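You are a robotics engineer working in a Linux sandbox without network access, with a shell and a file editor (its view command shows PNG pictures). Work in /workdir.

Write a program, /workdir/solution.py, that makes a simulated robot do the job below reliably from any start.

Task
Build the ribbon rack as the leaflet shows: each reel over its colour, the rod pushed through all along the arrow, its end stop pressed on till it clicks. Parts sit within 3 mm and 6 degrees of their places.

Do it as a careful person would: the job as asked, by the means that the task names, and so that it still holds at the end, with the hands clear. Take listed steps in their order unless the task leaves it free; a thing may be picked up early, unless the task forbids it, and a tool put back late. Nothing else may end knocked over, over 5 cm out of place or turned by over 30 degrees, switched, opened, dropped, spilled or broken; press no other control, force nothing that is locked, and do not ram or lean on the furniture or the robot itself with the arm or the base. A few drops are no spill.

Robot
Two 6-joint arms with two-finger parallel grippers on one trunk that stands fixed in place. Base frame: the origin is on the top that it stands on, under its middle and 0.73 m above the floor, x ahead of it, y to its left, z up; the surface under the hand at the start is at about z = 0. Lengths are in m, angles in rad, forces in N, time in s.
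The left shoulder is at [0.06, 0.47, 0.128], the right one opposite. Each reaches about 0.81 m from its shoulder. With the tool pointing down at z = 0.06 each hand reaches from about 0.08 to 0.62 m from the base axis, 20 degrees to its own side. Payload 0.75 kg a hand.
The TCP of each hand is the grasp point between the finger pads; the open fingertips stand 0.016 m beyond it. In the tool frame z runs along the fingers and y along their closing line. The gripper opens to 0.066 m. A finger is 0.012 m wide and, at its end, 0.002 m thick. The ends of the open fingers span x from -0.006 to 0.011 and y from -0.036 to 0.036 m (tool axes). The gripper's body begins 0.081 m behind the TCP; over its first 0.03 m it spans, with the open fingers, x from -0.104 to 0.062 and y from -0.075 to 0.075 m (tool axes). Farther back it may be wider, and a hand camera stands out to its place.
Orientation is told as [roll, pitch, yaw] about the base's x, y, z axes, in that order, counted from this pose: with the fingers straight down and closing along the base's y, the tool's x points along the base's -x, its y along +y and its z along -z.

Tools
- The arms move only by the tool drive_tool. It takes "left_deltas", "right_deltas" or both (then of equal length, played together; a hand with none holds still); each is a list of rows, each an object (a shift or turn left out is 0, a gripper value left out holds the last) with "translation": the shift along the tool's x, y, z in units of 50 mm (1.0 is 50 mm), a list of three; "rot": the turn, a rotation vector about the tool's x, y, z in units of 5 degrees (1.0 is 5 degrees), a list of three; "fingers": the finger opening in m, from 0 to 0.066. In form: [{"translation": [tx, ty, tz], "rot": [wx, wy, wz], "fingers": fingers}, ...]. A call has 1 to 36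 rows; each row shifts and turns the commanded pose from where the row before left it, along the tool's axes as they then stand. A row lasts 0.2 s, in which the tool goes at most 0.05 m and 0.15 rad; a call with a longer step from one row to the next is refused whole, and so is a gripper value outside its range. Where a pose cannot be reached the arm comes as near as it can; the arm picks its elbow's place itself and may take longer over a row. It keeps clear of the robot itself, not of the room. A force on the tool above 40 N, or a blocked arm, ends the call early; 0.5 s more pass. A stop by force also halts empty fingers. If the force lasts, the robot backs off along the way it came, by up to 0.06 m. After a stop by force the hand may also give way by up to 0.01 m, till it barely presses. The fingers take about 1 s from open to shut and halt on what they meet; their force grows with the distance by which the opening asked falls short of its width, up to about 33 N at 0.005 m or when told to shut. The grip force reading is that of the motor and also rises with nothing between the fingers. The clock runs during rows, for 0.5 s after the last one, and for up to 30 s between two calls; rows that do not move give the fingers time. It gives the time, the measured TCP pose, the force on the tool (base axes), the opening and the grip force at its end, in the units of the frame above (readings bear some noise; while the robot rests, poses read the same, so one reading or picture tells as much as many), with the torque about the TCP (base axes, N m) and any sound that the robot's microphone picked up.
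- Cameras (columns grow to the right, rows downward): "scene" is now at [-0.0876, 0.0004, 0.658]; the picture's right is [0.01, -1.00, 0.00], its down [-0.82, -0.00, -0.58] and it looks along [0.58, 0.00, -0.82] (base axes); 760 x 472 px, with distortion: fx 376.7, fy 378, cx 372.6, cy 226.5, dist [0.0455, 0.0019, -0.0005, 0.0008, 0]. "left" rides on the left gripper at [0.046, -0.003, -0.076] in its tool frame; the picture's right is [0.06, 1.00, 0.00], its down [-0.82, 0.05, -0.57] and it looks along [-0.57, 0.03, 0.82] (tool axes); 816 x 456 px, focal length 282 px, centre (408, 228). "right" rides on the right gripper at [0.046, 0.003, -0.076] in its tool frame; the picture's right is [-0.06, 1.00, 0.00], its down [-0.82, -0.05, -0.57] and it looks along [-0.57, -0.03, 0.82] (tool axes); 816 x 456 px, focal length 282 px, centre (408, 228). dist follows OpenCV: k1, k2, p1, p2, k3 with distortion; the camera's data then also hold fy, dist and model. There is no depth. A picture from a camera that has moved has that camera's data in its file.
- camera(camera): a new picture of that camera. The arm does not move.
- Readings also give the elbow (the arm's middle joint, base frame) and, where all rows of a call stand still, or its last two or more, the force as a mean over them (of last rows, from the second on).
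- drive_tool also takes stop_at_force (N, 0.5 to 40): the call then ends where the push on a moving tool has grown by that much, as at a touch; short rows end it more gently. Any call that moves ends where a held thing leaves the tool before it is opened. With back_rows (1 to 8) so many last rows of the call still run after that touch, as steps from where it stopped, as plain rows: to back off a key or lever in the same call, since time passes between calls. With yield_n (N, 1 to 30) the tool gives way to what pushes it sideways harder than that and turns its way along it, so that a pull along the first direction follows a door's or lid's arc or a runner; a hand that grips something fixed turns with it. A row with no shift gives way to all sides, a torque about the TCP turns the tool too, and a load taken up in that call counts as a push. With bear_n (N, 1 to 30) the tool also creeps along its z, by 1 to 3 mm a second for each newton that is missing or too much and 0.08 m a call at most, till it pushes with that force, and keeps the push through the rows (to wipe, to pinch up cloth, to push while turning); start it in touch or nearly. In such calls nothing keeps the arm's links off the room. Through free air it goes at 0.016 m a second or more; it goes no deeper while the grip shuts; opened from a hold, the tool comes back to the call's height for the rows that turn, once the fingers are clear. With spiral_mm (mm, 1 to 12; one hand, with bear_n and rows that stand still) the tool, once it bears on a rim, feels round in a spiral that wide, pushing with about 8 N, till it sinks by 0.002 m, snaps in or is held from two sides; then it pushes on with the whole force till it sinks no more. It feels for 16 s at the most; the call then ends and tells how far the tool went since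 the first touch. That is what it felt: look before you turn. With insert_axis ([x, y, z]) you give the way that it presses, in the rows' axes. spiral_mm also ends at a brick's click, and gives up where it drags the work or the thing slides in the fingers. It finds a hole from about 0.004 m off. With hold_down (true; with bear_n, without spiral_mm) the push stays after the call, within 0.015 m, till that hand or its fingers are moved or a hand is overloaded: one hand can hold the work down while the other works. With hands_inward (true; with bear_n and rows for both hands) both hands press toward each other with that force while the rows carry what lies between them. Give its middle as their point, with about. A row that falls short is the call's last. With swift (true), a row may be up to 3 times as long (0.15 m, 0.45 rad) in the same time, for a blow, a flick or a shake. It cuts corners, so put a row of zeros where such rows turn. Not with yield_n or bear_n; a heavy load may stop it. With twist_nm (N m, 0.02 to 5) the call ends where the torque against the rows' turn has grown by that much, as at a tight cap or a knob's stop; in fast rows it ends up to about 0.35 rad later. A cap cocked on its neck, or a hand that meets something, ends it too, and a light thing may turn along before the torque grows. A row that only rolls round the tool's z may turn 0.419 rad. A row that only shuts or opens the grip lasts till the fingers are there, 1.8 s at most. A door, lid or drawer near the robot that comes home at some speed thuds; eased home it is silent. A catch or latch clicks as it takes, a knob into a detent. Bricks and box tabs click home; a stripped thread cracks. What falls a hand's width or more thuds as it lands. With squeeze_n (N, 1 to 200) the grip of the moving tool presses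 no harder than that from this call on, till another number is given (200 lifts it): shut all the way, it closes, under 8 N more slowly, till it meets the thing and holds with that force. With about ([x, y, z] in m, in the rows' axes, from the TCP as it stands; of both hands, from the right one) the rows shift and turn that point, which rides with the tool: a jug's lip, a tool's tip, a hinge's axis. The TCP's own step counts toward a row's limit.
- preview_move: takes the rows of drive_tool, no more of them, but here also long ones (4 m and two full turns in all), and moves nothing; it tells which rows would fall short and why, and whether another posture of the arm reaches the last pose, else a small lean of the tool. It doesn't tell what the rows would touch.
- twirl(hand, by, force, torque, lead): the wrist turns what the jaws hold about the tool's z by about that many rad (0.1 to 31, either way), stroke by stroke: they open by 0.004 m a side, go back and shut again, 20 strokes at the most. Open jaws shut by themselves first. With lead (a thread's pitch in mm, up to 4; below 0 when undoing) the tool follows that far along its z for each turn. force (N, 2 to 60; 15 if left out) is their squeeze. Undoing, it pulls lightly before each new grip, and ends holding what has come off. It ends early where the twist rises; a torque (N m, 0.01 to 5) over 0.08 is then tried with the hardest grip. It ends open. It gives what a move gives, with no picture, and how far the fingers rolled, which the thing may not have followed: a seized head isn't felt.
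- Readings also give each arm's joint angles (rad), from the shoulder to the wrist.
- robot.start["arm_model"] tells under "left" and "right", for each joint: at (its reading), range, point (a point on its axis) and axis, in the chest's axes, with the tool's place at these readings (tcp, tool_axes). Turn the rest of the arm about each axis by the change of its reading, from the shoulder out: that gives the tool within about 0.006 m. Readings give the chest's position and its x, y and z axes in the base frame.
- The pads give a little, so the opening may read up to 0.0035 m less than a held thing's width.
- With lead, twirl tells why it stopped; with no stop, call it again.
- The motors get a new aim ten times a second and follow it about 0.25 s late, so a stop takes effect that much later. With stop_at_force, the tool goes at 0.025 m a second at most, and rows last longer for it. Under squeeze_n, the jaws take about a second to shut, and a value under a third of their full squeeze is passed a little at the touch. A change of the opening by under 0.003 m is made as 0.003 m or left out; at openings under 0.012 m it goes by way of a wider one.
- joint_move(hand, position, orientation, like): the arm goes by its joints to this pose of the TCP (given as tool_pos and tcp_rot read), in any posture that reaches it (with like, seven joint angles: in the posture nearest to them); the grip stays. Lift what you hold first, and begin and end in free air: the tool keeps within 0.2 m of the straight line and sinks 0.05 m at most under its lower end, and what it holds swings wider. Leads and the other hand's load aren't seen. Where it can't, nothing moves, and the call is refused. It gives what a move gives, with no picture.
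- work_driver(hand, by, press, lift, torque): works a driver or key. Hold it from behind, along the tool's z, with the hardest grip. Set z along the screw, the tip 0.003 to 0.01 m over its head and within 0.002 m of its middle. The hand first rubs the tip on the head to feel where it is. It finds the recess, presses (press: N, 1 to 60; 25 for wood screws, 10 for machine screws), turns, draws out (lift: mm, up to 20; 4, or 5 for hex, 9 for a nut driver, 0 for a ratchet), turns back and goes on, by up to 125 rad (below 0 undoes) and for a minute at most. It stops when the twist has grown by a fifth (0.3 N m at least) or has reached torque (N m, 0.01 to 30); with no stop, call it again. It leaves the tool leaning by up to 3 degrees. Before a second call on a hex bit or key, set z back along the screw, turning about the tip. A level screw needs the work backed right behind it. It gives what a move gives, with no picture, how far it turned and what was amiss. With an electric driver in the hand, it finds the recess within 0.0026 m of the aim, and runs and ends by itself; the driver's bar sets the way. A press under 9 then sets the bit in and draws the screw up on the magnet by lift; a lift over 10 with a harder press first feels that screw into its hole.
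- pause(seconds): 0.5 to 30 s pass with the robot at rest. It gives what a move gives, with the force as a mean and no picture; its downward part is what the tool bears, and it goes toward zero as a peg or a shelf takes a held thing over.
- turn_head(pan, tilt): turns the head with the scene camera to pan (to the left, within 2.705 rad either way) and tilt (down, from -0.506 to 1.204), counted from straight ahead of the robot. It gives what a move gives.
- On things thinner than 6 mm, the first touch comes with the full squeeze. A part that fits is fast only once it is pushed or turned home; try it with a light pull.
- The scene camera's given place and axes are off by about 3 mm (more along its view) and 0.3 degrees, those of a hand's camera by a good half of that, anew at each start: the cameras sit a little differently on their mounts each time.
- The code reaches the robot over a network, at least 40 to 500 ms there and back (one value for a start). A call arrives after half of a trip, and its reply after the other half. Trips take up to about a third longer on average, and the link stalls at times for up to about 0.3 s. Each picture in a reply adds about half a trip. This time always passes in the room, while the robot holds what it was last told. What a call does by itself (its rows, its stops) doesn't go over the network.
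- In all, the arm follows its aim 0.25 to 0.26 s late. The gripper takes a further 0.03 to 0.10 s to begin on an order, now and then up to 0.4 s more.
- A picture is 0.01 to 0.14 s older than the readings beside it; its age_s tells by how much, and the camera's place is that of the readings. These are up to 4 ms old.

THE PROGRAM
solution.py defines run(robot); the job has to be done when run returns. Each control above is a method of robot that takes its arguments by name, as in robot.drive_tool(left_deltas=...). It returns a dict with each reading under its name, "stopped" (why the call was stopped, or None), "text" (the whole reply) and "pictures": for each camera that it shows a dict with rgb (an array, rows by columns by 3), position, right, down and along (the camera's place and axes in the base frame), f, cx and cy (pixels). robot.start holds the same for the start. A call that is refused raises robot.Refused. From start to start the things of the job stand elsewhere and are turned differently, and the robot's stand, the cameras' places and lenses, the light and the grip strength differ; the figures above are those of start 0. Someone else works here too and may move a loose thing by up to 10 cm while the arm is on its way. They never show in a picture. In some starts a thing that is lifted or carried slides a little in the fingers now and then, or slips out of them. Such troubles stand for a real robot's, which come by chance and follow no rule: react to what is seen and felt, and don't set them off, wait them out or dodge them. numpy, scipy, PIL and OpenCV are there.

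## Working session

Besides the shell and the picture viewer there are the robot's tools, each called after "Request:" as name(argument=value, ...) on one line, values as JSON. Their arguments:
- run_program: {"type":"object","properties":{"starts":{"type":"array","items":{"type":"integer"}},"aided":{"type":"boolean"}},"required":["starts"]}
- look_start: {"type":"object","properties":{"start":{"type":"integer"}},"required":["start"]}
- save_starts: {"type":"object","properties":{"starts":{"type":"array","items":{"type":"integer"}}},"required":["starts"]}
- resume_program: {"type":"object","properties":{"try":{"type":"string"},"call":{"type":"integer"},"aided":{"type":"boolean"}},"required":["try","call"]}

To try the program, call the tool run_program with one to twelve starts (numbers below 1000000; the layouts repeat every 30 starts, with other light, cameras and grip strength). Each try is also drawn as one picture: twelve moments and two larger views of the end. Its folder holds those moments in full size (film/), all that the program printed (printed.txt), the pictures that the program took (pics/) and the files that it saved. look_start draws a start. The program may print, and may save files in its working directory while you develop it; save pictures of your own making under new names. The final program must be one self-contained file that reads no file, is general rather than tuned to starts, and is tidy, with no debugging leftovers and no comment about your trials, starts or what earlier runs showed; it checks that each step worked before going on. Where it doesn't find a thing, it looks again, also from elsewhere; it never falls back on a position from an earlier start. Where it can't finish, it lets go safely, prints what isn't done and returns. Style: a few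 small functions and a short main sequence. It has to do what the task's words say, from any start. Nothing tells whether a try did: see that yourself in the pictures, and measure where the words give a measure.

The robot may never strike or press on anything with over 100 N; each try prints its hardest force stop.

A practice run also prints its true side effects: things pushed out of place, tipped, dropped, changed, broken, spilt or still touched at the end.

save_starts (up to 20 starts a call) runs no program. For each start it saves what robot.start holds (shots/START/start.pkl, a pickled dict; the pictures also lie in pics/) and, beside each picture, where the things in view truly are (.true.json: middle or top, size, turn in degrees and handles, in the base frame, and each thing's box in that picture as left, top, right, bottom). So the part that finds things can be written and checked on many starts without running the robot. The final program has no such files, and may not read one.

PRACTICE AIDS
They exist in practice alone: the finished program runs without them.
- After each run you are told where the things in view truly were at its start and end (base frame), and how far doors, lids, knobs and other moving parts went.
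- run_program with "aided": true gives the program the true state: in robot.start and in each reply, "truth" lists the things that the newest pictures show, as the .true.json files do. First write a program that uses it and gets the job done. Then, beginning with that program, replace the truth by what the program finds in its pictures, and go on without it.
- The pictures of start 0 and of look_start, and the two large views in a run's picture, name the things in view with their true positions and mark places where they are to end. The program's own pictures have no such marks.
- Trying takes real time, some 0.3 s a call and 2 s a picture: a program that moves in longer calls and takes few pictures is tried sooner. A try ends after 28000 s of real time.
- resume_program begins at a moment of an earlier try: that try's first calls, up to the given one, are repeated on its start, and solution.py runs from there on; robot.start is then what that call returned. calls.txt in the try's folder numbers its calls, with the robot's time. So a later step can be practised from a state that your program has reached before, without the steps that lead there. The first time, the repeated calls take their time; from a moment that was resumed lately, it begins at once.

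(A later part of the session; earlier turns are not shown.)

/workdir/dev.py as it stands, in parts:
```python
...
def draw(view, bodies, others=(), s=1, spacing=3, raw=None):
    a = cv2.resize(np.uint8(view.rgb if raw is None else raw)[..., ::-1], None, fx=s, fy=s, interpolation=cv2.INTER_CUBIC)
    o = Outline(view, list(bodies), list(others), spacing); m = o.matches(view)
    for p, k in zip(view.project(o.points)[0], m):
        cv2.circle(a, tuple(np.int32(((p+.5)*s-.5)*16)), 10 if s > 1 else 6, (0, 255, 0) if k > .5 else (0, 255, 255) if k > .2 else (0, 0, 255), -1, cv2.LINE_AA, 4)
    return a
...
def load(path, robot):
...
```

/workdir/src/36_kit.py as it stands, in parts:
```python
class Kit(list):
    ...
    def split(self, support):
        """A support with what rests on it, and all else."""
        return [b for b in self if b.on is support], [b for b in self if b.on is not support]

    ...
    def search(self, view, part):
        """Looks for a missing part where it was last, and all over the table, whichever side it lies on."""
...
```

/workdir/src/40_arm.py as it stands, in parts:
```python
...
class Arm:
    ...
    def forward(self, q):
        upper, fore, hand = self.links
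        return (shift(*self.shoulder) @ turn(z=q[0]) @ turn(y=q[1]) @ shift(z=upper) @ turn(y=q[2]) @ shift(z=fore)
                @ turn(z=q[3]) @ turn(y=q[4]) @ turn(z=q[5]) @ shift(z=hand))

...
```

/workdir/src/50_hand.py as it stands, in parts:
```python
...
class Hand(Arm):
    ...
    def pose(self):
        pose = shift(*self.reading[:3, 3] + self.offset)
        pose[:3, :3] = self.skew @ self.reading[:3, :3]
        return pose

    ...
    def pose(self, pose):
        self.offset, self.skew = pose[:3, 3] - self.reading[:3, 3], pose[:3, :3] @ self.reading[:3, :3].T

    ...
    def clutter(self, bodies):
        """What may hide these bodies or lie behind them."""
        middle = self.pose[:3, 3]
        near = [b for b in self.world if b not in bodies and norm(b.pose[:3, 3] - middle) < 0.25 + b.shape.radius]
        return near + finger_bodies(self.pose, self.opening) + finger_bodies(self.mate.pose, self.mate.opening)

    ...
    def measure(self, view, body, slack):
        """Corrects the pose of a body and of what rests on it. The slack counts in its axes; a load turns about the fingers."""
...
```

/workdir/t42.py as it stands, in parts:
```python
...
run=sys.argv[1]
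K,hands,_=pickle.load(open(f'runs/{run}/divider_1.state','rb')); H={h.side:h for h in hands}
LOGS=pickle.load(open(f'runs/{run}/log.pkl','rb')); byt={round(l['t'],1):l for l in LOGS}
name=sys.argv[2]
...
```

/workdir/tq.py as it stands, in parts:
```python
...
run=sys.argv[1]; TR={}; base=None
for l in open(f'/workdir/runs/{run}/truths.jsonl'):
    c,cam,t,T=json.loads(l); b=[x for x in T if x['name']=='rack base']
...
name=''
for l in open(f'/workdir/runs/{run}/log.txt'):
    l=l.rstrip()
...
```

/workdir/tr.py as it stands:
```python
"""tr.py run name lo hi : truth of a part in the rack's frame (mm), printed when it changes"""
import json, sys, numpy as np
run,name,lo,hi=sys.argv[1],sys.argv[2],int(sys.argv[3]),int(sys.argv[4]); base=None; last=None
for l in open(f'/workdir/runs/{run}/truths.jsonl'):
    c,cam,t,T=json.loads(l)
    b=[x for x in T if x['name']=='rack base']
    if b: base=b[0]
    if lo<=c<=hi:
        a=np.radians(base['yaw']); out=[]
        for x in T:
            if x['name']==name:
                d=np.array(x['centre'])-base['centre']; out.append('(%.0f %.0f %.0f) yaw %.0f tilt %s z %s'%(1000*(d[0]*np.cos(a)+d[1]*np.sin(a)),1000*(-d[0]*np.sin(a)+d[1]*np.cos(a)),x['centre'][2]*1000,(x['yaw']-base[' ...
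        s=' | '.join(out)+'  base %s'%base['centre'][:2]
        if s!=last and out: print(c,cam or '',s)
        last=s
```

```bash
cd /workdir; cat > t43.py <<'EOF'
from dev import *
import re
for run in sys.argv[1:]:
    LOG=pickle.load(open(f'runs/{run}/log.pkl','rb')); byt={round(e['t'],2):e for e in LOG}
    K,hands,_=pickle.load(open(f'runs/{run}/divider_1.state','rb')); H={h.side:h for h in hands}
    TR={}
    for l in open(f'runs/{run}/truths.jsonl'):
        c,cam,t,T=json.loads(l); TR[c]=(t,T)
    calls={int(l.split()[0].rstrip(':.')):l for l in open(f'runs/{run}/calls.txt') if l.split() and l.split()[0].rstrip(':.').isdigit()}
    lines=open(f'runs/{run}/log.txt').read().split('\n')
    for i,l in enumerate(lines):
        m=re.search(r'_pick call (\d+)',l)
        if not m: continue
        name=lines[i-1].split()[2]; side=lines[i-1].split()[1]; c=int(m.group(1)); 
        sup=lines[i-2].split()[2]
        while c in calls and not ('"fingers": 0' in calls[c] and '"fingers": 0.0' not in calls[c].replace('"fingers": 0.0}','"fingers": 0}')): c+=1
        if c not in calls: continue
        out=[]; p0=None; h0=None
        for k in range(c-1,c+5):
            if k not in TR: continue
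            t,T=TR[k]; e=byt.get(round(t,2)) if t else None
            if e and e['side']==side: hp=H[side].forward(e['q'])[:3,3]; f=e['f']
            elif k>c: continue
            key={'end':'stop'}.get(name,name)
            cand=[np.array(x['centre']) for x in T if key in x['name']]
            if not cand: continue
            p=min(cand,key=lambda p:norm((p-hp)[:2]))
            if k<=c: p0,h0=p,hp; continue
            if p0 is None: break
            out.append('%4.0f/%5.1f f%s'%((hp-h0)[2]*1000,((p-p0)-(hp-h0))[2]*1000,np.round(f).astype(int).tolist()))
        print(run[-2:],c,side[0],name,sup,*out[:3],sep=' | ')
EOF
head -c 1500 runs/054_start64/calls.txt; python3 t43.py 054_start64 | head -60
```

```text
1 1.8 s joint_move
2 2.0 s camera
3 3.8 s joint_move
4 4.0 s camera
5 4.6 s camera
6 36.0 s drive_tool
7 36.2 s preview_move
8 36.4 s preview_move
9 37.5 s drive_tool
10 45.4 s drive_tool
11 46.3 s drive_tool
12 46.5 s camera
13 48.2 s drive_tool
14 48.4 s camera
15 49.8 s drive_tool
16 51.2 s drive_tool
17 53.1 s drive_tool
18 54.8 s drive_tool
19 56.7 s drive_tool
20 59.4 s drive_tool
21 60.7 s drive_tool
22 62.4 s drive_tool
23 63.9 s drive_tool
24 67.8 s drive_tool
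25 68.0 s camera
26 70.5 s drive_tool
27 70.7 s camera
28 72.7 s drive_tool
29 74.6 s drive_tool
30 76.3 s drive_tool
31 78.2 s drive_tool
32 79.9 s drive_tool
33 81.8 s drive_tool
34 83.3 s drive_tool
35 85.2 s drive_tool
36 86.8 s drive_tool
37 88.7 s drive_tool
38 91.0 s drive_tool
39 92.5 s drive_tool
40 92.7 s camera
41 94.5 s drive_tool
42 96.2 s drive_tool
43 97.3 s drive_tool
44 97.5 s camera
45 104.9 s drive_tool
46 106.4 s drive_tool
47 106.6 s preview_move
48 106.8 s preview_move
49 107.9 s drive_tool
50 114.2 s drive_tool
51 114.4 s camera
52 116.1 s drive_tool
53 116.3 s camera
54 117.7 s drive_tool
55 119.4 s drive_tool
56 121.3 s drive_tool
57 123.0 s drive_tool
58 124.9 s drive_tool
59 127.6 s drive_tool
60 128.9 s drive_tool
61 130.4 s drive_tool
62 131.9 s drive_tool
63 135.4 s drive_tool
64 135.7 s camera
65 138.1 s drive_tool
66 138.3 s camera
67 140.3 s drive_tool
68 142.2 s drive_tool
69 143.9 s drive_tool
70 145.8 s drive_tool
71 147.5 s drive_tool
72 149.4 s drive_tool
73 151.1 s drive_t
```

```bash
cd /workdir; python3 - <<'EOF'
s=open('t43.py').read()
i=s.index("        while c in calls"); j=s.index("        if c not in calls")
s=s[:i]+"        c+=3\n        while c in TR and round(TR[c][0],2) in byt: c+=1\n"+s[j:]
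open('t43.py','w').write(s)
EOF
python3 t43.py 054_start64 054_start74 | cut -c1-150
```

```text
64 | 21 | l | divider | divider |   14/  0.4 f[0, -1, -6] |   98/  0.4 f[1, -2, -6] |   49/ -0.1 f[0, -1, 3]
64 | 60 | r | divider | base |   11/  1.7 f[1, 2, -6] |   91/  1.9 f[1, 2, -6] |   45/  1.9 f[1, 2, 4]
64 | 97 | l | divider | divider |   12/  0.6 f[0, -1, -7] |   96/  0.4 f[0, -1, -6] |   51/  0.4 f[0, -1, 4]
64 | 130 | r | divider | base |   15/  1.2 f[1, 7, -5] |   93/  0.8 f[0, 0, -6] |   47/  0.8 f[1, 2, 5]
64 | 169 | l | divider | divider |   15/  0.7 f[0, -1, -7] |   98/  0.7 f[0, -2, -6] |   50/  0.1 f[-1, -1, 4]
64 | 238 | r | divider | base |   13/  1.6 f[2, 3, -7] |   93/  1.4 f[0, 0, -6] |   46/  1.1 f[0, 2, 3]
64 | 281 | l | divider | divider |   15/  0.2 f[1, 0, -7] |  100/ -0.5 f[1, -2, -4] |   48/ -0.1 f[1, -1, 3]
64 | 341 | r | divider | base |   13/ -0.2 f[0, 1, -6] |   92/  0.1 f[0, 1, -6] |   48/ -0.2 f[0, 2, 4]
64 | 425 | r | divider | base |   11/  1.1 f[0, 0, -6] |   78/  0.6 f[1, 1, -5] |   33/  0.7 f[1, 1, 4]
64 | 470 | l | divider | divider |   12/  1.1 f[2, 0, -6] |   96/ -0.2 f[0, -2, -5]
64 | 520 | l | divider | divider |   13/ -0.2 f[0, -1, -7] |   98/ -0.7 f[1, -2, -5] |   53/ -0.1 f[0, 0, 3]
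64 | 552 | l | purple | reel |   16/ -0.8 f[1, -1, -7] |  100/ -0.5 f[2, -1, -6] |   92/ -3.7 f[-3, 9, -1]
64 | 590 | r | purple | base |   13/  0.6 f[1, 0, -7] |   82/  1.4 f[0, 0, -5] |   77/  0.9 f[5, 7, 1]
64 | 620 | l | blue | reel |   13/  0.3 f[1, -1, -6] |   96/  0.0 f[1, -1, -6] |   92/ -1.2 f[-5, 13, -2]
64 | 654 | r | blue | base |   13/  1.4 f[0, 1, -6] |   81/  0.5 f[0, 1, -5] |   76/  0.5 f[5, 7, 2]
64 | 744 | r | blue | blue |   12/  1.4 f[0, -1, -7] |  103/  1.4 f[0, 0, -7] |  103/ -1.9 f[3, 5, 4]
64 | 777 | l | green | reel |   14/  1.3 f[2, -1, -7] |  100/  1.1 f[1, -1, -6] |   94/ -4.4 f[1, -4, 3]
64 | 807 | r | green | base |   12/  0.7 f[0, 2, -7] |   82/ -0.3 f[0, 0, -6] |   74/ -0.4 f[0, 1, -1]
64 | 839 | l | yellow | reel |   11/  1.1 f[1, 1, -7] |   95/  0.9 f[3, -1, -5] |   92/ -2.9 f[-5, 11, -2]
64 | 869 | r | yellow | base |   13/ -0.1 f[-1, 0, -7] |   82/ -0.1 f[0, 0, -6] |   74/ -0.2 f[1, 2, -2]
64 | 899 | l | red | reel |   14/  1.0 f[2, -1, -6] |   99/ -0.1 f[1, -1, -6] |   90/ -1.1 f[-5, 14, -2]
64 | 929 | r | rod | rod |   13/  0.5 f[-2, 1, -8] |   96/  1.1 f[-1, -1, -5] |   62/  0.9 f[3, 0, 4]
64 | 1033 | r | rod | base |    3/ -1.6 f[0, -2, -6] |    3/ -0.9 f[-5, -3, 1]
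64 | 1075 | r | end | rod |   13/  1.6 f[-1, 0, -8] |   97/  1.7 f[1, 1, -6] |   56/  2.9 f[2, 2, 4]
64 | 1103 | l | end | base |   12/  0.5 f[2, -2, -6] |   82/  0.4 f[2, -2, -6] |   84/  0.8 f[7, -7, -2]
64 | 1119 | r | rod | base
64 | 1155 | r | guide | guide |   19/  0.0 f[0, 0, -7] |  113/  0.2 f[1, 0, -6] |   49/  1.9 f[1, 3, 4]
64 | 1226 | r | scale | scale |   15/  0.3 f[0, 0, -8] |  102/-118.8 f[0, 0, 1]
74 | 19 | l | divider | divider |   12/  0.1 f[0, 0, -6] |   96/  1.0 f[1, -1, -5] |   50/  1.4 f[2, -1, 4]
74 | 53 | r | divider | base |   13/  0.9 f[0, 2, -6] |   95/  1.4 f[1, 2, -5] |   45/ -9.2 f[1, 0, 4]
74 | 88 | l | divider | divider |   12/ -0.4 f[0, 0, -7] |   95/  0.4 f[0, -1, -6] |   50/  0.6 f[1, -1, 5]
74 | 141 | r | divider | base |   13/  2.0 f[1, 1, -6] |   94/  1.7 f[1, 1, -5] |   45/ -4.6 f[1, 2, 4]
74 | 175 | l | divider | divider |   12/  0.5 f[1, 1, -7] |   96/  1.4 f[1, -1, -6] |   49/  1.8 f[1, -1, 3]
74 | 206 | r | divider | base |   14/  0.5 f[-1, 2, -7] |   95/  1.4 f[1, 2, -5] |   44/ -5.2 f[1, 0, 4]
74 | 240 | l | divider | divider |   13/  0.5 f[0, 0, -6] |   98/  1.3 f[1, 0, -6] |   51/ -3.3 f[0, -2, 2]
74 | 274 | l | divider | divider |   16/ -0.0 f[1, -1, -7] |   99/  1.2 f[1, 0, -5] |   51/ -1.5 f[-1, -1, 4]
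74 | 308 | l | divider | divider |   16/ -0.5 f[0, 0, -7] |   98/  1.8 f[0, 0, -5] |   52/  3.7 f[1, -1, 3]
74 | 387 | l | divider | base |   12/  0.8 f[2, -2, -5] |   81/  0.3 f[1, -2, -4] |   33/  0.9 f[1, -1, 3]
74 | 417 | l | red | reel |   14/  0.8 f[1, 0, -6] |   99/  1.4 f[1, -2, -5] |   96/  4.9 f[3, -4, 3]
74 | 453 | r | red | base |   14/  1.8 f[1, 2, -6] |   80/  2.4 f[0, 2, -5] |   77/ -3.0 f[2, 3, 2]
74 | 485 | l | yellow | reel |   12/  0.7 f[1, 0, -6] |   98/  1.0 f[2, -1, -5] |   95/  4.7 f[5, -6, 3]
74 | 516 | r | yellow | base |   14/  1.1 f[1, 3, -7] |   81/  2.4 f[0, 2, -6] |   79/ -3.3 f[1, 1, 3]
74 | 548 | l | green | reel |   12/  0.7 f[0, -1, -6] |   96/  1.3 f[0, -1, -4] |   92/  4.5 f[5, -10, 3]
74 | 579 | r | green | base |   11/  0.5 f[1, 2, -7] |   80/  1.1 f[0, 2, -5] |   75/ -5.0 f[1, 0, 3]
74 | 611 | l | blue | reel |   12/  2.0 f[2, -1, -7] |   95/  2.0 f[1, -1, -6] |   87/  1.1 f[-2, 9, 0]
74 | 641 | l | purple | reel |   12/  0.9 f[1, -1, -7] |   97/  1.9 f[0, -2, -6] |   91/  1.4 f[-2, 7, 0]
74 | 675 | r | rod | rod |   13/  0.2 f[0, -1, -7] |   92/  1.3 f[-1, 0, -7] |  110/ -3.0 f[1, -1, 3]
74 | 694 | l | rod | base
74 | 768 | l | rod | base |    1/ -0.2 f[-3, 9, 0] |    0/ -0.1 f[-3, 9, 0]
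74 | 814 | r | end | rod |   16/  0.3 f[1, 0, -7] |   99/  1.6 f[1, 0, -5] |  101/ -3.5 f[1, 0, 3]
74 | 833 | l | rod | base
74 | 866 | r | guide | guide |   14/  1.0 f[1, 0, -7] |  105/  1.8 f[1, 0, -5] |   45/  0.1 f[0, 2, 3]
74 | 938 | r | scale | scale |   13/  1.1 f[1, 0, -9] |  101/  1.4 f[0, 2, -7] |   44/  0.4 f[0, 1, 2]
```

```bash
cd /workdir; ls runs/054_start74/*.view runs/054_start64/*.view; grep -A14 "SAVED guide" runs/054_start74/log.txt | cut -c1-120 | grep -v "back\|forth"; grep -B3 -A12 "THEN resting" runs/054_start74/log.txt | cut -c1-120 | grep -v "back\|forth" | head -24; cat > t44.py <<'EOF'
from dev import *
f=sys.argv[1]; hand,view=pickle.load(open(f,'rb')); view.rgb=np.float32(view.rgb)
print(hand.measure(view,hand.load,(3,0.3,0.01,0.3,0.01,0.5)))
bodies=[b for b in hand.world if norm(b.pose[:3,3]-hand.pose[:3,3])<.2+b.shape.radius]
cv2.imwrite('v/a.png', draw(view,bodies,hand.clutter(bodies),s=2))
EOF
python3 t44.py runs/054_start74/square872.view; tail -1 log.txt
```

```text
runs/054_start64/square1161.view
runs/054_start74/square872.view
runs/054_start74/square944.view
SAVED guide bar after call 853 time 1815.70
PLAN guide bar [('right', 15, 0)]
 WAY right 15.09 0.00 13.89 14 [18.0, 20.0, 111.0, 7.0, 48.0, -86.0] [58.0, 41.0, 72.0, 4.0, 64.0, -49.0]
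  sight right guide bar 0.67 202 [-4.9 2.9 4.6 -0.1 1.0 0.3]
  sight right guide bar 0.68 222 [0.2 -0.1 0.4 0.0 0.2 0.1]
  measure right guide bar 0.69 223 [0.0 0.0 -0.0 0.0 0.0 -0.0]
  [d089_pick call 861]
   settle 0 [-0.4 -0.1 -0.8 -0.0 -0.1 -0.4]
  at part [0.3 -0.7 0.0 0.4 -0.0 0.1]
  hold 12.80 [-0.2 0.0 1.3 0.0 0.0 0.0]
  sight right base 0.38 212 [1.8 1.9 -2.0 0.7 2.6 -0.4]
  measure right guide bar 0.87 183 [-0.0 -0.2 0.0 -0.0 0.3 -0.1]
  DOWN -7 [-1.4 -1.6 -1.4 -0.2 -0.2 -0.1] [ 1.4  1.3 15.1] 871
  sight right base 0.50 224 [0.9 -0.8 -0.3 0.1 -0.0 0.2]
  measure right guide bar 0.73 186 [1.4 0.0 -0.0 0.0 -0.0 -0.1]
  [d090_resting call 872]
  THEN resting [1.7 -0.3 -0.0 -0.3 -0.0 0.1] 872
  sight right base 0.62 279 [-1.0 0.5 1.9 -0.5 0.1 0.1]
  measure right guide bar 0.85 186 [-0.0 0.0 -0.0 0.0 -0.1 -0.0]
  [d091_above call 875]
   settle 0 [-2.7 -1.0 -2.1 -0.2 0.1 0.1]
   settle 1 [-1.8 -0.0 -0.9 0.2 0.2 -0.2]
   settle 2 [-0.6 0.1 -0.6 0.1 0.0 -0.0]
--
  sight right base 0.61 421 [0.3 -0.8 -0.1 0.0 0.7 0.0]
  measure right scale 0.34 106 [0.0 -0.1 -0.0 -0.1 0.0 -0.0]
  [d098_resting call 944]
  THEN resting [-0.6 2.0 -0.0 0.2 -0.0 0.2] 944
  sight right base 0.53 420 [0.3 0.5 -0.4 -0.3 0.4 -0.1]
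  measure right scale 0.73 106 [-0.0 0.0 0.0 0.1 -0.0 -0.1]
  [d099_above call 947]
   settle 0 [-0.6 1.1 1.3 0.0 0.3 0.1]
   settle 1 [0.8 -0.5 -1.8 0.0 -0.2 -0.0]
 START scale 0 [0.8 -0.5 -1.8 0.0 -0.2 -0.0] 951
  DOWN 6.50 [0.2 0.9 11.8 0.2 -0.2 -0.1] [0.1 0.7 9.3] 952
   STOPPED 953 stopped in row 3 (right hand): it sank and bears again, or is held from two sides; the commanded pose is 
True
  measure right guide bar 0.73 186 [1.4 0.0 -0.0 0.0 -0.0 -0.1]
```

View /workdir/v/a.png

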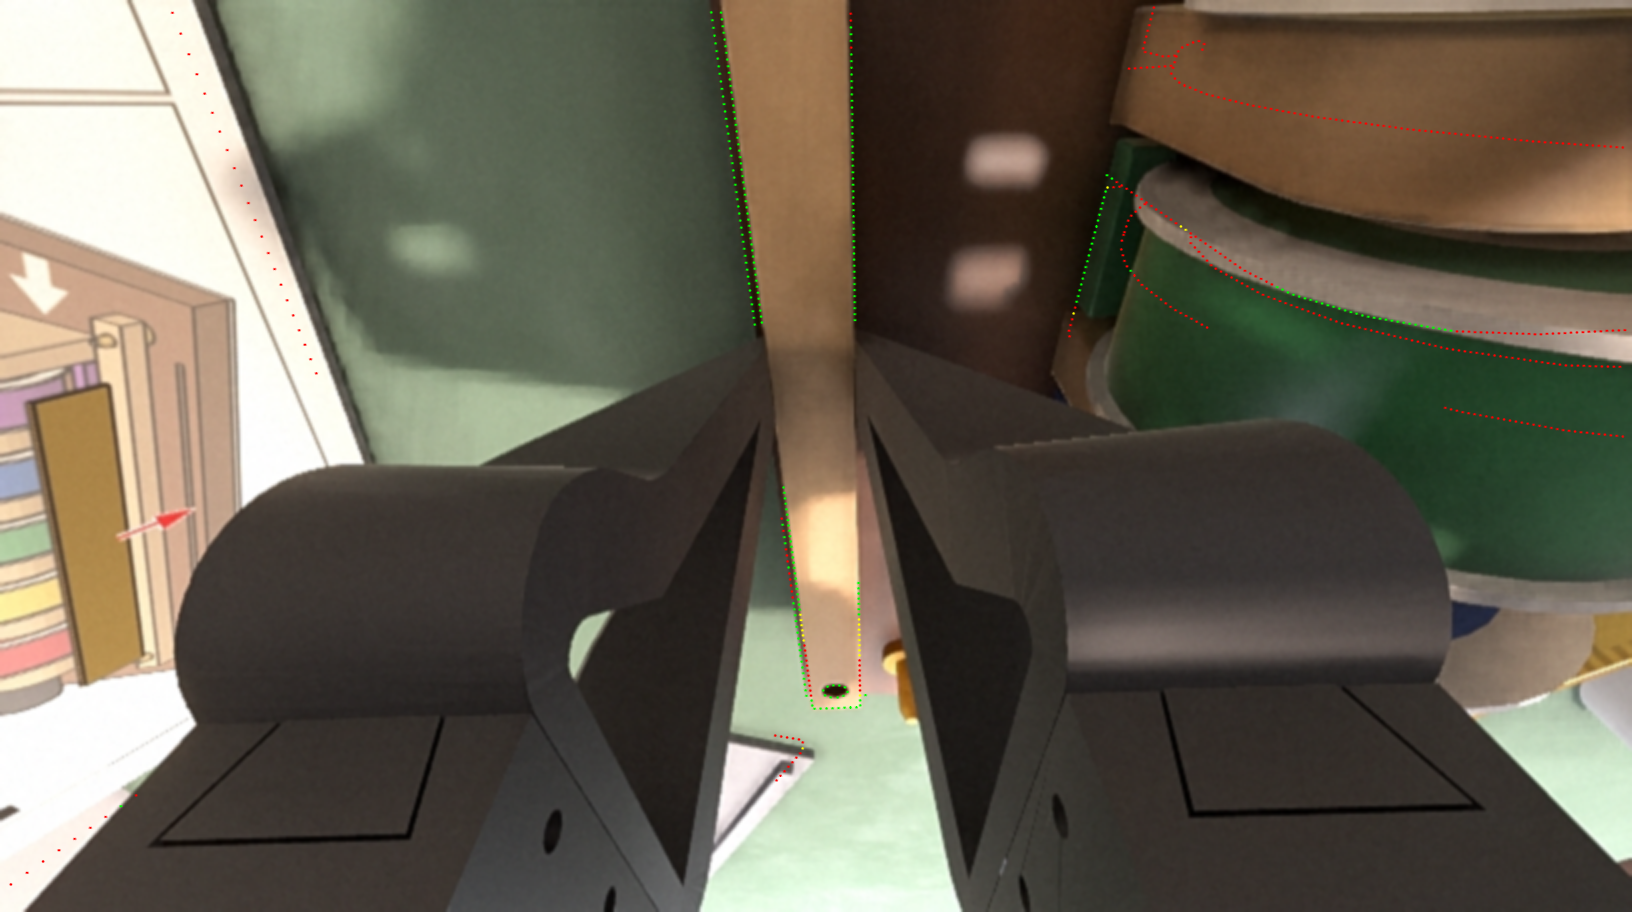

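```bash
cd /workdir; for r in 64 66 74; do python3 tq.py 052_start$r divider | grep -v "WAY\|STOPPED\|SAVED" | grep -B1 -A2 SPIRAL | cut -c1-110 | head -36; echo; done
```

```text
  DOWN [-8.0 0.1 19.2 -0.4 2.2 -0.3] [ 4.6 -6.5 16.5] 35    T(29 18 59) yaw 0 tilt 7
  SPIRAL 4.9 s [-2.7  3.4 -7.4] left joints allow a turn about the tool's z of: [5.76, -0.175] | the left tool
  THEN [-3.7 2.2 11.9 0.1 1.8 0.2] [-8.  10.6 -2.9] 36    T(25 16 52) yaw 1 tilt 14
 START divider [ 0.099 -0.391] [-0.8 0.7 17.8 -0.1 -0.0 0.1] 46    T(23 18 58) yaw 1 tilt 15
  DOWN [-5.2 2.6 10.6 0.1 1.2 -0.4] [  6.9 -10.9   9.3] 47    T(27 16 52) yaw 1 tilt 19
  SPIRAL 16.0 s [ 0.1 -3.2 -9.3] left joints allow a turn about the tool's z of: [5.76, -0.175] | the left too
  THEN [-9.2 3.6 1.3 0.4 2.8 0.5] [-4.6  8.  -3.1] 48    T(36 16 47) yaw -1 tilt 43
 START divider [0.272 0.134] [1.0 -0.0 18.2 -0.1 0.0 -0.2] 56    T(26 18 63) yaw -2 tilt 45
  DOWN [-3.3 -0.8 6.4 -0.3 0.7 -0.4] [ 1.4 -1.9  5.6] 57    T(29 19 52) yaw -1 tilt 48
  SPIRAL 4.5 s [ 0.9 -3.  -5.9] left joints allow a turn about the tool's z of: [5.76, -0.175] | the left tool
  THEN [-6.9 -0.2 0.4 0.7 1.5 0.2] [-9.1 10.8 -0.9] 58    T(34 18 47) yaw 2 tilt 63
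 START divider [-0.161  0.174] [-0.1 -0.1 16.1 -0.2 0.3 -0.1] 66    T(28 18 63) yaw 3 tilt 65

  DOWN [-5.9 -1.9 18.3 -0.3 1.7 -0.0] [ 2.4 -2.6 15.6] 35    T(27 19 58) yaw 1 tilt 1
  SPIRAL 7.4 s [-2.2  4.7 -6.8] left joints allow a turn about the tool's z of: [5.411, -0.698] | the left too
  THEN [-1.7 0.9 11.5 -0.2 2.0 0.9] [ 4.2 -7.8  1. ] 36    T(22 17 52) yaw 2 tilt 4
 START divider [ 0.099 -0.391] [-0.0 -0.6 18.8 -0.1 0.0 0.0] 46    T(22 18 59) yaw 1 tilt 6
  DOWN [-0.9 -0.5 4.3 -0.3 0.3 -0.2] [-4.3  8.1  2.4] 47    T(23 18 45) yaw 0 tilt 5
  SPIRAL 17.1 s [-0.4  0.6 -5.3] left joints allow a turn about the tool's z of: [5.411, -0.698] | the left to
  THEN [-1.4 -0.4 -1.0 -0.8 1.9 -0.2] [ 8.6 -9.6 12.3] 48    T(21 18 41) yaw 1 tilt 2
 START divider [0.272 0.134] [0.2 0.2 14.7 0.2 -0.1 0.3] 58    T(20 18 58) yaw 0 tilt 7
  DOWN [-6.3 -0.1 9.9 -0.1 1.3 0.3] [ 4.3 -6.5 13.6] 59    T(28 18 54) yaw 0 tilt 23
  SPIRAL 12.4 s [ -6.   -5.3 -10.1] left joints allow a turn about the tool's z of: [5.411, -0.698] | the left
  THEN [-12.7 5.5 -0.2 0.4 1.9 -0.2] [ 5.4 -8.9  1. ] 60    T(37 13 47) yaw -1 tilt 46
 START divider [-0.161  0.174] [-1.0 0.7 18.6 -0.1 -0.0 -0.1] 68    T(26 17 65) yaw -1 tilt 48
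  DOWN [-1.6 0.1 5.3 -0.4 0.3 0.0] [ 2.5 -2.   6.6] 69    T(26 17 52) yaw -1 tilt 47
  SPIRAL 4.2 s [-1.8 -2.8 -8.6] left joints allow a turn about the tool's z of: [5.411, -0.698] | the left too
  THEN [-5.4 1.4 -3.3 -0.7 1.4 0.2] [  7.3 -10.8   3.1] 70    T(31 16 45) yaw 0 tilt 66
 START divider [0.109 0.088] [-0.1 -0.7 17.4 -0.4 -0.1 0.1] 76    T(27 18 65) yaw -1 tilt 68
```

```bash
cd /workdir; awk '/SAVED threading/,/SAVED pushing/' runs/054_start72/log.txt | grep -v "back\|forth\|settle\|measure .* base" | cut -c1-150 | head -70; python3 tr.py 054_start72 'reel rod' 600 760 | cut -c1-100 | awk 'NR%2==0' | head -50
```

```text
SAVED threading the rod after call 648 time 1396.00
 WAY right 11.50 4.50 2.63 9.80 [60.0, 30.0, 107.0, -9.0, 89.0, 151.0] [42.0, 23.0, 91.0, 50.0, 51.0, -86.0]
  sight right rod tray 0.68 322 [2.6 -4.2 -2.3 -0.2 0.4 0.8]
  sight right rod tray 0.59 347 [-0.2 0.1 0.3 -0.0 -0.1 0.2]
  measure right rod 0.59 145 [0.0 -0.0 -0.0 0.0 -0.1 0.0]
  [d075_pick call 658]
  at part [1.4 0.2 -0.4 0.0 0.0 0.1]
  hold 8.60 [-1.1 0.0 1.0 -0.0 -0.0 0.0]
  sight right base 0.71 641 [-1.5 -6.7 -6.1 -0.7 -0.5 -0.1]
 WAY left 16.00 0.00 0.00 9.80 [-56.0, 23.0, 87.0, -19.0, 40.0, 35.0] [-29.0, 8.0, 122.0, -43.0, 36.0, 83.0]
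  sight left base 0.71 667 [3.3 -4.4 5.4 2.5 1.0 0.1]
  sight left base 0.68 779 [0.2 -0.7 -0.3 0.2 0.1 0.2]
  measure left rod 0.77 145 [-0.0 1.2 -0.9 -0.0 -0.0 -0.4]
  [d076_pick call 680]
  at part [0.1 0.9 -1.8 -0.1 -0.0 0.1]
  hold 8.30 [-0.7 0.0 2.3 0.0 0.0 0.0]
  sight right base 0.70 809 [-1.1 3.1 2.5 -0.5 0.2 -0.4]
  measure right rod 0.45 60 [-1.7 11.1 0.0 0.0 -0.0 0.6]
  [d077_rod call 698]
  sight right base 0.59 682 [0.9 -3.6 -0.2 0.2 1.2 1.4]
  measure right rod 0.42 81 [0.0 -0.0 -2.3 -0.0 -0.5 -0.0]
  [d078_rod call 703]
  sight right base 0.70 821 [-2.5 2.5 0.6 0.8 -0.6 -1.6]
  measure right rod 0.71 51 [-0.9 0.1 0.0 -0.0 -0.0 0.2]
  [d079_rod call 708]
  sight right base 0.57 679 [1.4 -3.4 -0.1 0.2 1.0 1.1]
  measure right rod 0.62 74 [0.0 0.0 8.1 0.0 -1.5 0.0]
  [d080_rod call 713]
 PUSH 4.00 [-0.2 0.3 0.0 0.0 -0.0 -0.0] [-226.5 1.1 3.0 0.1 1.5 0.1] [-6.2  4.9 -0.6]
 PUSH 12.00 [-0.0 0.0 0.0 0.0 -0.0 -0.0] [-225.1 5.5 -1.6 -0.3 2.2 0.9] [-7.3 14.3 -0.1]
 PUSH 20.00 [-7.6 -0.4 0.0 0.0 -0.0 0.6] [-224.6 6.8 -2.4 -0.4 2.6 0.4] [-7.2 14.   1.3]
  sight right base 0.73 840 [-3.1 2.4 0.6 0.7 -0.3 -1.3]
  measure right rod 0.79 51 [1.6 -1.8 -0.0 0.0 0.0 -0.7]
  [d081_rod call 729]
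  sight right base 0.55 693 [1.9 -2.9 0.4 0.4 0.5 0.9]
  measure right rod 0.56 78 [-0.0 -0.0 0.2 -0.0 -0.7 0.0]
  [d082_rod call 734]
  sight right base 0.72 843 [-3.1 1.7 -0.8 0.1 -0.3 -1.0]
  measure right rod 0.70 53 [6.1 -0.6 -0.0 -0.0 0.0 0.1]
  [d083_rod call 739]
  sight right base 0.57 682 [1.8 -3.1 0.5 0.3 0.5 0.9]
  measure right rod 0.37 78 [0.0 -0.0 -2.7 0.0 0.7 -0.0]
  [d084_rod call 744]
 PUSH 4.00 [-0.8 0.5 0.0 0.0 -0.0 0.1] [-226.2 1.4 3.6 -0.1 1.3 0.1] [-5.4  4.3 -0.1]
 PUSH 12.00 [0.0 0.1 0.0 0.0 -0.0 -0.0] [-218.5 1.4 3.6 0.0 1.4 0.2] [-4.9  4.9  0.8]
 PUSH 20.00 [0.0 -0.1 0.0 0.0 -0.0 -0.0] [-216.2 6.5 -0.9 0.1 2.4 0.7] [-6.9 11.9  0.7]
  measure right rod 0.67 81 [0.0 0.0 3.7 0.0 -2.9 0.0]
  [d085_rod call 755]
 ENTRY [-7.1 7.7 2.9 0.1 -1.9 0.7] 755
 PUSH 30.96 [-8.7 -0.8 0.0 0.0 -0.0 0.2] [-215.1 8.6 -2.6 0.2 3.1 0.6] [-8.  14.   0.8]
 PUSH -1.07 [0.2 0.1 -0.0 -0.0 -0.0 -0.0] [-229.2 2.5 0.2 0.4 2.4 0.3] [ 6.8 -6.   0. ]
 PUSH 17.75 [-0.2 -0.1 0.0 0.0 -0.0 0.0] [-215.7 4.8 -1.0 -0.0 3.0 0.5] [-6.6  8.5  0.3]
 PUSH 35.75 [-10.7 -0.7 0.0 0.0 -0.0 0.3] [-213.0 10.2 -2.7 -0.0 3.5 0.5] [-8.4 13.  -0.4]
 PUSH 0.97 [-0.1 0.1 0.0 -0.0 -0.0 -0.0] [-228.0 1.6 -1.7 -0.1 3.0 0.2] [ 7.5 -5.7 -0.3]
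 PUSH 18.98 [-0.1 0.1 0.0 -0.0 -0.0 -0.1] [-213.3 6.3 -1.4 0.3 3.2 0.6] [-7.5  8.2  0.1]
 PUSH 36.98 [-7.8 -0.4 0.0 0.0 -0.0 0.1] [-199.9 4.1 -0.1 0.3 3.2 0.2] [-4.8  5.2  0.8]
 PUSH 14.09 [-0.1 0.0 0.0 0.0 -0.0 -0.0] [-216.2 1.2 -1.9 -0.1 3.4 0.1] [ 7.7 -6.7 -0.8]
 PUSH 30.80 [-0.0 0.1 0.0 -0.0 -0.0 -0.0] [-199.1 5.7 1.5 0.2 2.8 0.5] [-6.   6.2 -0.2]
 PUSH 48.80 [0.0 -0.1 0.0 0.0 -0.0 0.1] [-180.6 7.0 1.0 0.4 2.8 0.6] [-5.5  5.4  0. ]
 PUSH 66.80 [-0.1 0.2 0.0 -0.0 -0.0 -0.1] [-161.8 7.1 2.1 0.4 2.9 0.7] [-6.5  6.1  0.4]
 PUSH 84.80 [0.0 -0.1 0.0 0.0 -0.0 0.0] [-144.0 7.0 2.3 0.6 2.5 0.9] [-4.6  6.9 -0.3]
 PUSH 102.80 [0.1 -0.1 0.0 -0.0 -0.0 0.0] [-125.5 8.3 3.3 0.6 2.5 0.8] [-7.5  7.2 -1.4]
 PUSH 120.80 [0.1 0.1 -0.0 -0.0 -0.0 0.0] [-107.8 9.7 3.5 0.7 2.5 0.9] [-5.7  8.8  0. ]
 PUSH 138.80 [0.1 -0.1 -0.0 -0.0 -0.0 -0.0] [-89.5 11.2 4.6 0.5 2.3 1.2] [-5.5  9.2  0.9]
 PUSH 150.00 [-0.1 0.1 0.0 -0.0 -0.0 -0.0] [-78.9 12.8 4.6 0.4 2.3 1.3] [-6.5  8.6 -0.8]
SAVED pushing the rod home after call 791 time 1705.80
666  (-266 248 39) yaw -103 tilt 90 z [0.026, 0.052]  base [0.38, -0.043]
668  (-100 138 217) yaw -92 tilt 27 z [0.099, 0.336]  base [0.38, -0.043]
670  (32 66 130) yaw -72 tilt 89 z [0.116, 0.144]  base [0.38, -0.043]
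673  (32 64 132) yaw -80 tilt 89 z [0.119, 0.146]  base [0.38, -0.043]
675  (32 63 133) yaw -80 tilt 89 z [0.12, 0.146]  base [0.38, -0.043]
681  (32 62 133) yaw -80 tilt 89 z [0.12, 0.147]  base [0.38, -0.043]
688  (32 61 133) yaw -78 tilt 89 z [0.12, 0.147]  base [0.38, -0.043]
690  (32 61 132) yaw -80 tilt 89 z [0.119, 0.145]  base [0.38, -0.043]
692  (290 7 86) yaw -76 tilt 90 z [0.074, 0.097]  base [0.38, -0.043]
694  (274 -11 84) yaw -148 tilt 91 z [0.069, 0.098]  base [0.38, -0.043]
697  (277 5 65) yaw -153 tilt 92 z [0.05, 0.081]  base [0.38, -0.043]
700  (273 -2 85) yaw -147 tilt 91 z [0.071, 0.099]  base [0.38, -0.043]
702  (275 18 65) yaw -151 tilt 92 z [0.05, 0.08]  base [0.38, -0.043]
705  (274 -2 76) yaw -162 tilt 92 z [0.059, 0.092]  base [0.38, -0.043]
709  (272 0 77) yaw -158 tilt 92 z [0.061, 0.094]  base [0.38, -0.043]
711 right (273 -1 78) yaw -162 tilt 92 z [0.062, 0.095]  base [0.38, -0.043]
713 right (273 18 58) yaw -167 tilt 93 z [0.041, 0.075]  base [0.38, -0.043]
715  (240 18 51) yaw -166 tilt 94 z [0.031, 0.072]  base [0.38, -0.043]
717  (240 18 52) yaw -171 tilt 94 z [0.031, 0.073]  base [0.38, -0.043]
719 right (230 19 53) yaw -168 tilt 94 z [0.032, 0.073]  base [0.38, -0.043]
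722  (227 17 50) yaw -141 tilt 92 z [0.034, 0.067]  base [0.382, -0.051]
724  (261 21 52) yaw 177 tilt 92 z [0.037, 0.067]  base [0.382, -0.051]
726  (273 1 83) yaw 175 tilt 92 z [0.068, 0.098]  base [0.382, -0.051]
728  (278 23 61) yaw -171 tilt 92 z [0.045, 0.076]  base [0.382, -0.051]
730  (275 -1 82) yaw 167 tilt 92 z [0.067, 0.098]  base [0.382, -0.051]
732 right (274 -1 84) yaw 161 tilt 92 z [0.069, 0.099]  base [0.382, -0.051]
734 right (276 23 63) yaw -177 tilt 92 z [0.048, 0.078]  base [0.382, -0.051]
736  (273 -1 76) yaw 167 tilt 93 z [0.059, 0.093]  base [0.382, -0.051]
739 right (278 21 54) yaw -178 tilt 93 z [0.036, 0.071]  base [0.382, -0.051]
741  (281 -2 74) yaw 170 tilt 93 z [0.057, 0.092]  base [0.382, -0.051]
743  (285 20 52) yaw 179 tilt 93 z [0.034, 0.07]  base [0.382, -0.051]
746  (248 20 58) yaw -174 tilt 93 z [0.041, 0.075]  base [0.382, -0.051]
748  (250 21 57) yaw -178 tilt 93 z [0.04, 0.073]  base [0.382, -0.051]
751  (229 20 58) yaw -177 tilt 93 z [0.042, 0.075]  base [0.382, -0.051]
755 right (226 16 56) yaw -103 tilt 91 z [0.042, 0.071]  base [0.382, -0.051]
758  (240 17 58) yaw -80 tilt 89 z [0.043, 0.072]  base [0.384, -0.059]
760  (226 13 58) yaw -30 tilt 88 z [0.043, 0.074]  base [0.384, -0.059]
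```

```bash
cd /workdir; python3 tr.py 054_start72 'reel rod' 760 800 | cut -c1-100 | awk 'NR%2==0' | head -30; R=runs/054_start72; python3 mont.py $R/d077_rod.jpg $R/d078_rod.jpg $R/d080_rod.jpg $R/d083_rod.jpg $R/d084_rod.jpg $R/d085_rod.jpg -c 2 -s 0.95
```

```text
761 right (226 13 58) yaw -29 tilt 88 z [0.043, 0.074]  base [0.384, -0.059]
763 right (222 11 58) yaw -2 tilt 87 z [0.04, 0.076]  base [0.387, -0.069]
765 right (239 18 59) yaw 9 tilt 86 z [0.04, 0.079]  base [0.387, -0.069]
767 right (224 14 61) yaw 9 tilt 85 z [0.039, 0.083]  base [0.387, -0.069]
770  (228 19 63) yaw 5 tilt 81 z [0.032, 0.094]  base [0.389, -0.077]
774  (192 14 67) yaw 7 tilt 80 z [0.034, 0.1]  base [0.389, -0.077]
777 right (173 14 69) yaw 6 tilt 79 z [0.034, 0.104]  base [0.389, -0.077]
780  (138 15 72) yaw 4 tilt 75 z [0.03, 0.115]  base [0.389, -0.077]
782  (121 14 75) yaw 3 tilt 72 z [0.026, 0.123]  base [0.389, -0.077]
786  (94 12 82) yaw 0 tilt 65 z [0.019, 0.145]  base [0.389, -0.077]
789  (123 9 66) yaw -42 tilt 63 z [-0.003, 0.136]  base [0.389, -0.077]
791  (122 -15 30) yaw -64 tilt 81 z [-0.004, 0.064]  base [0.389, -0.077]
```

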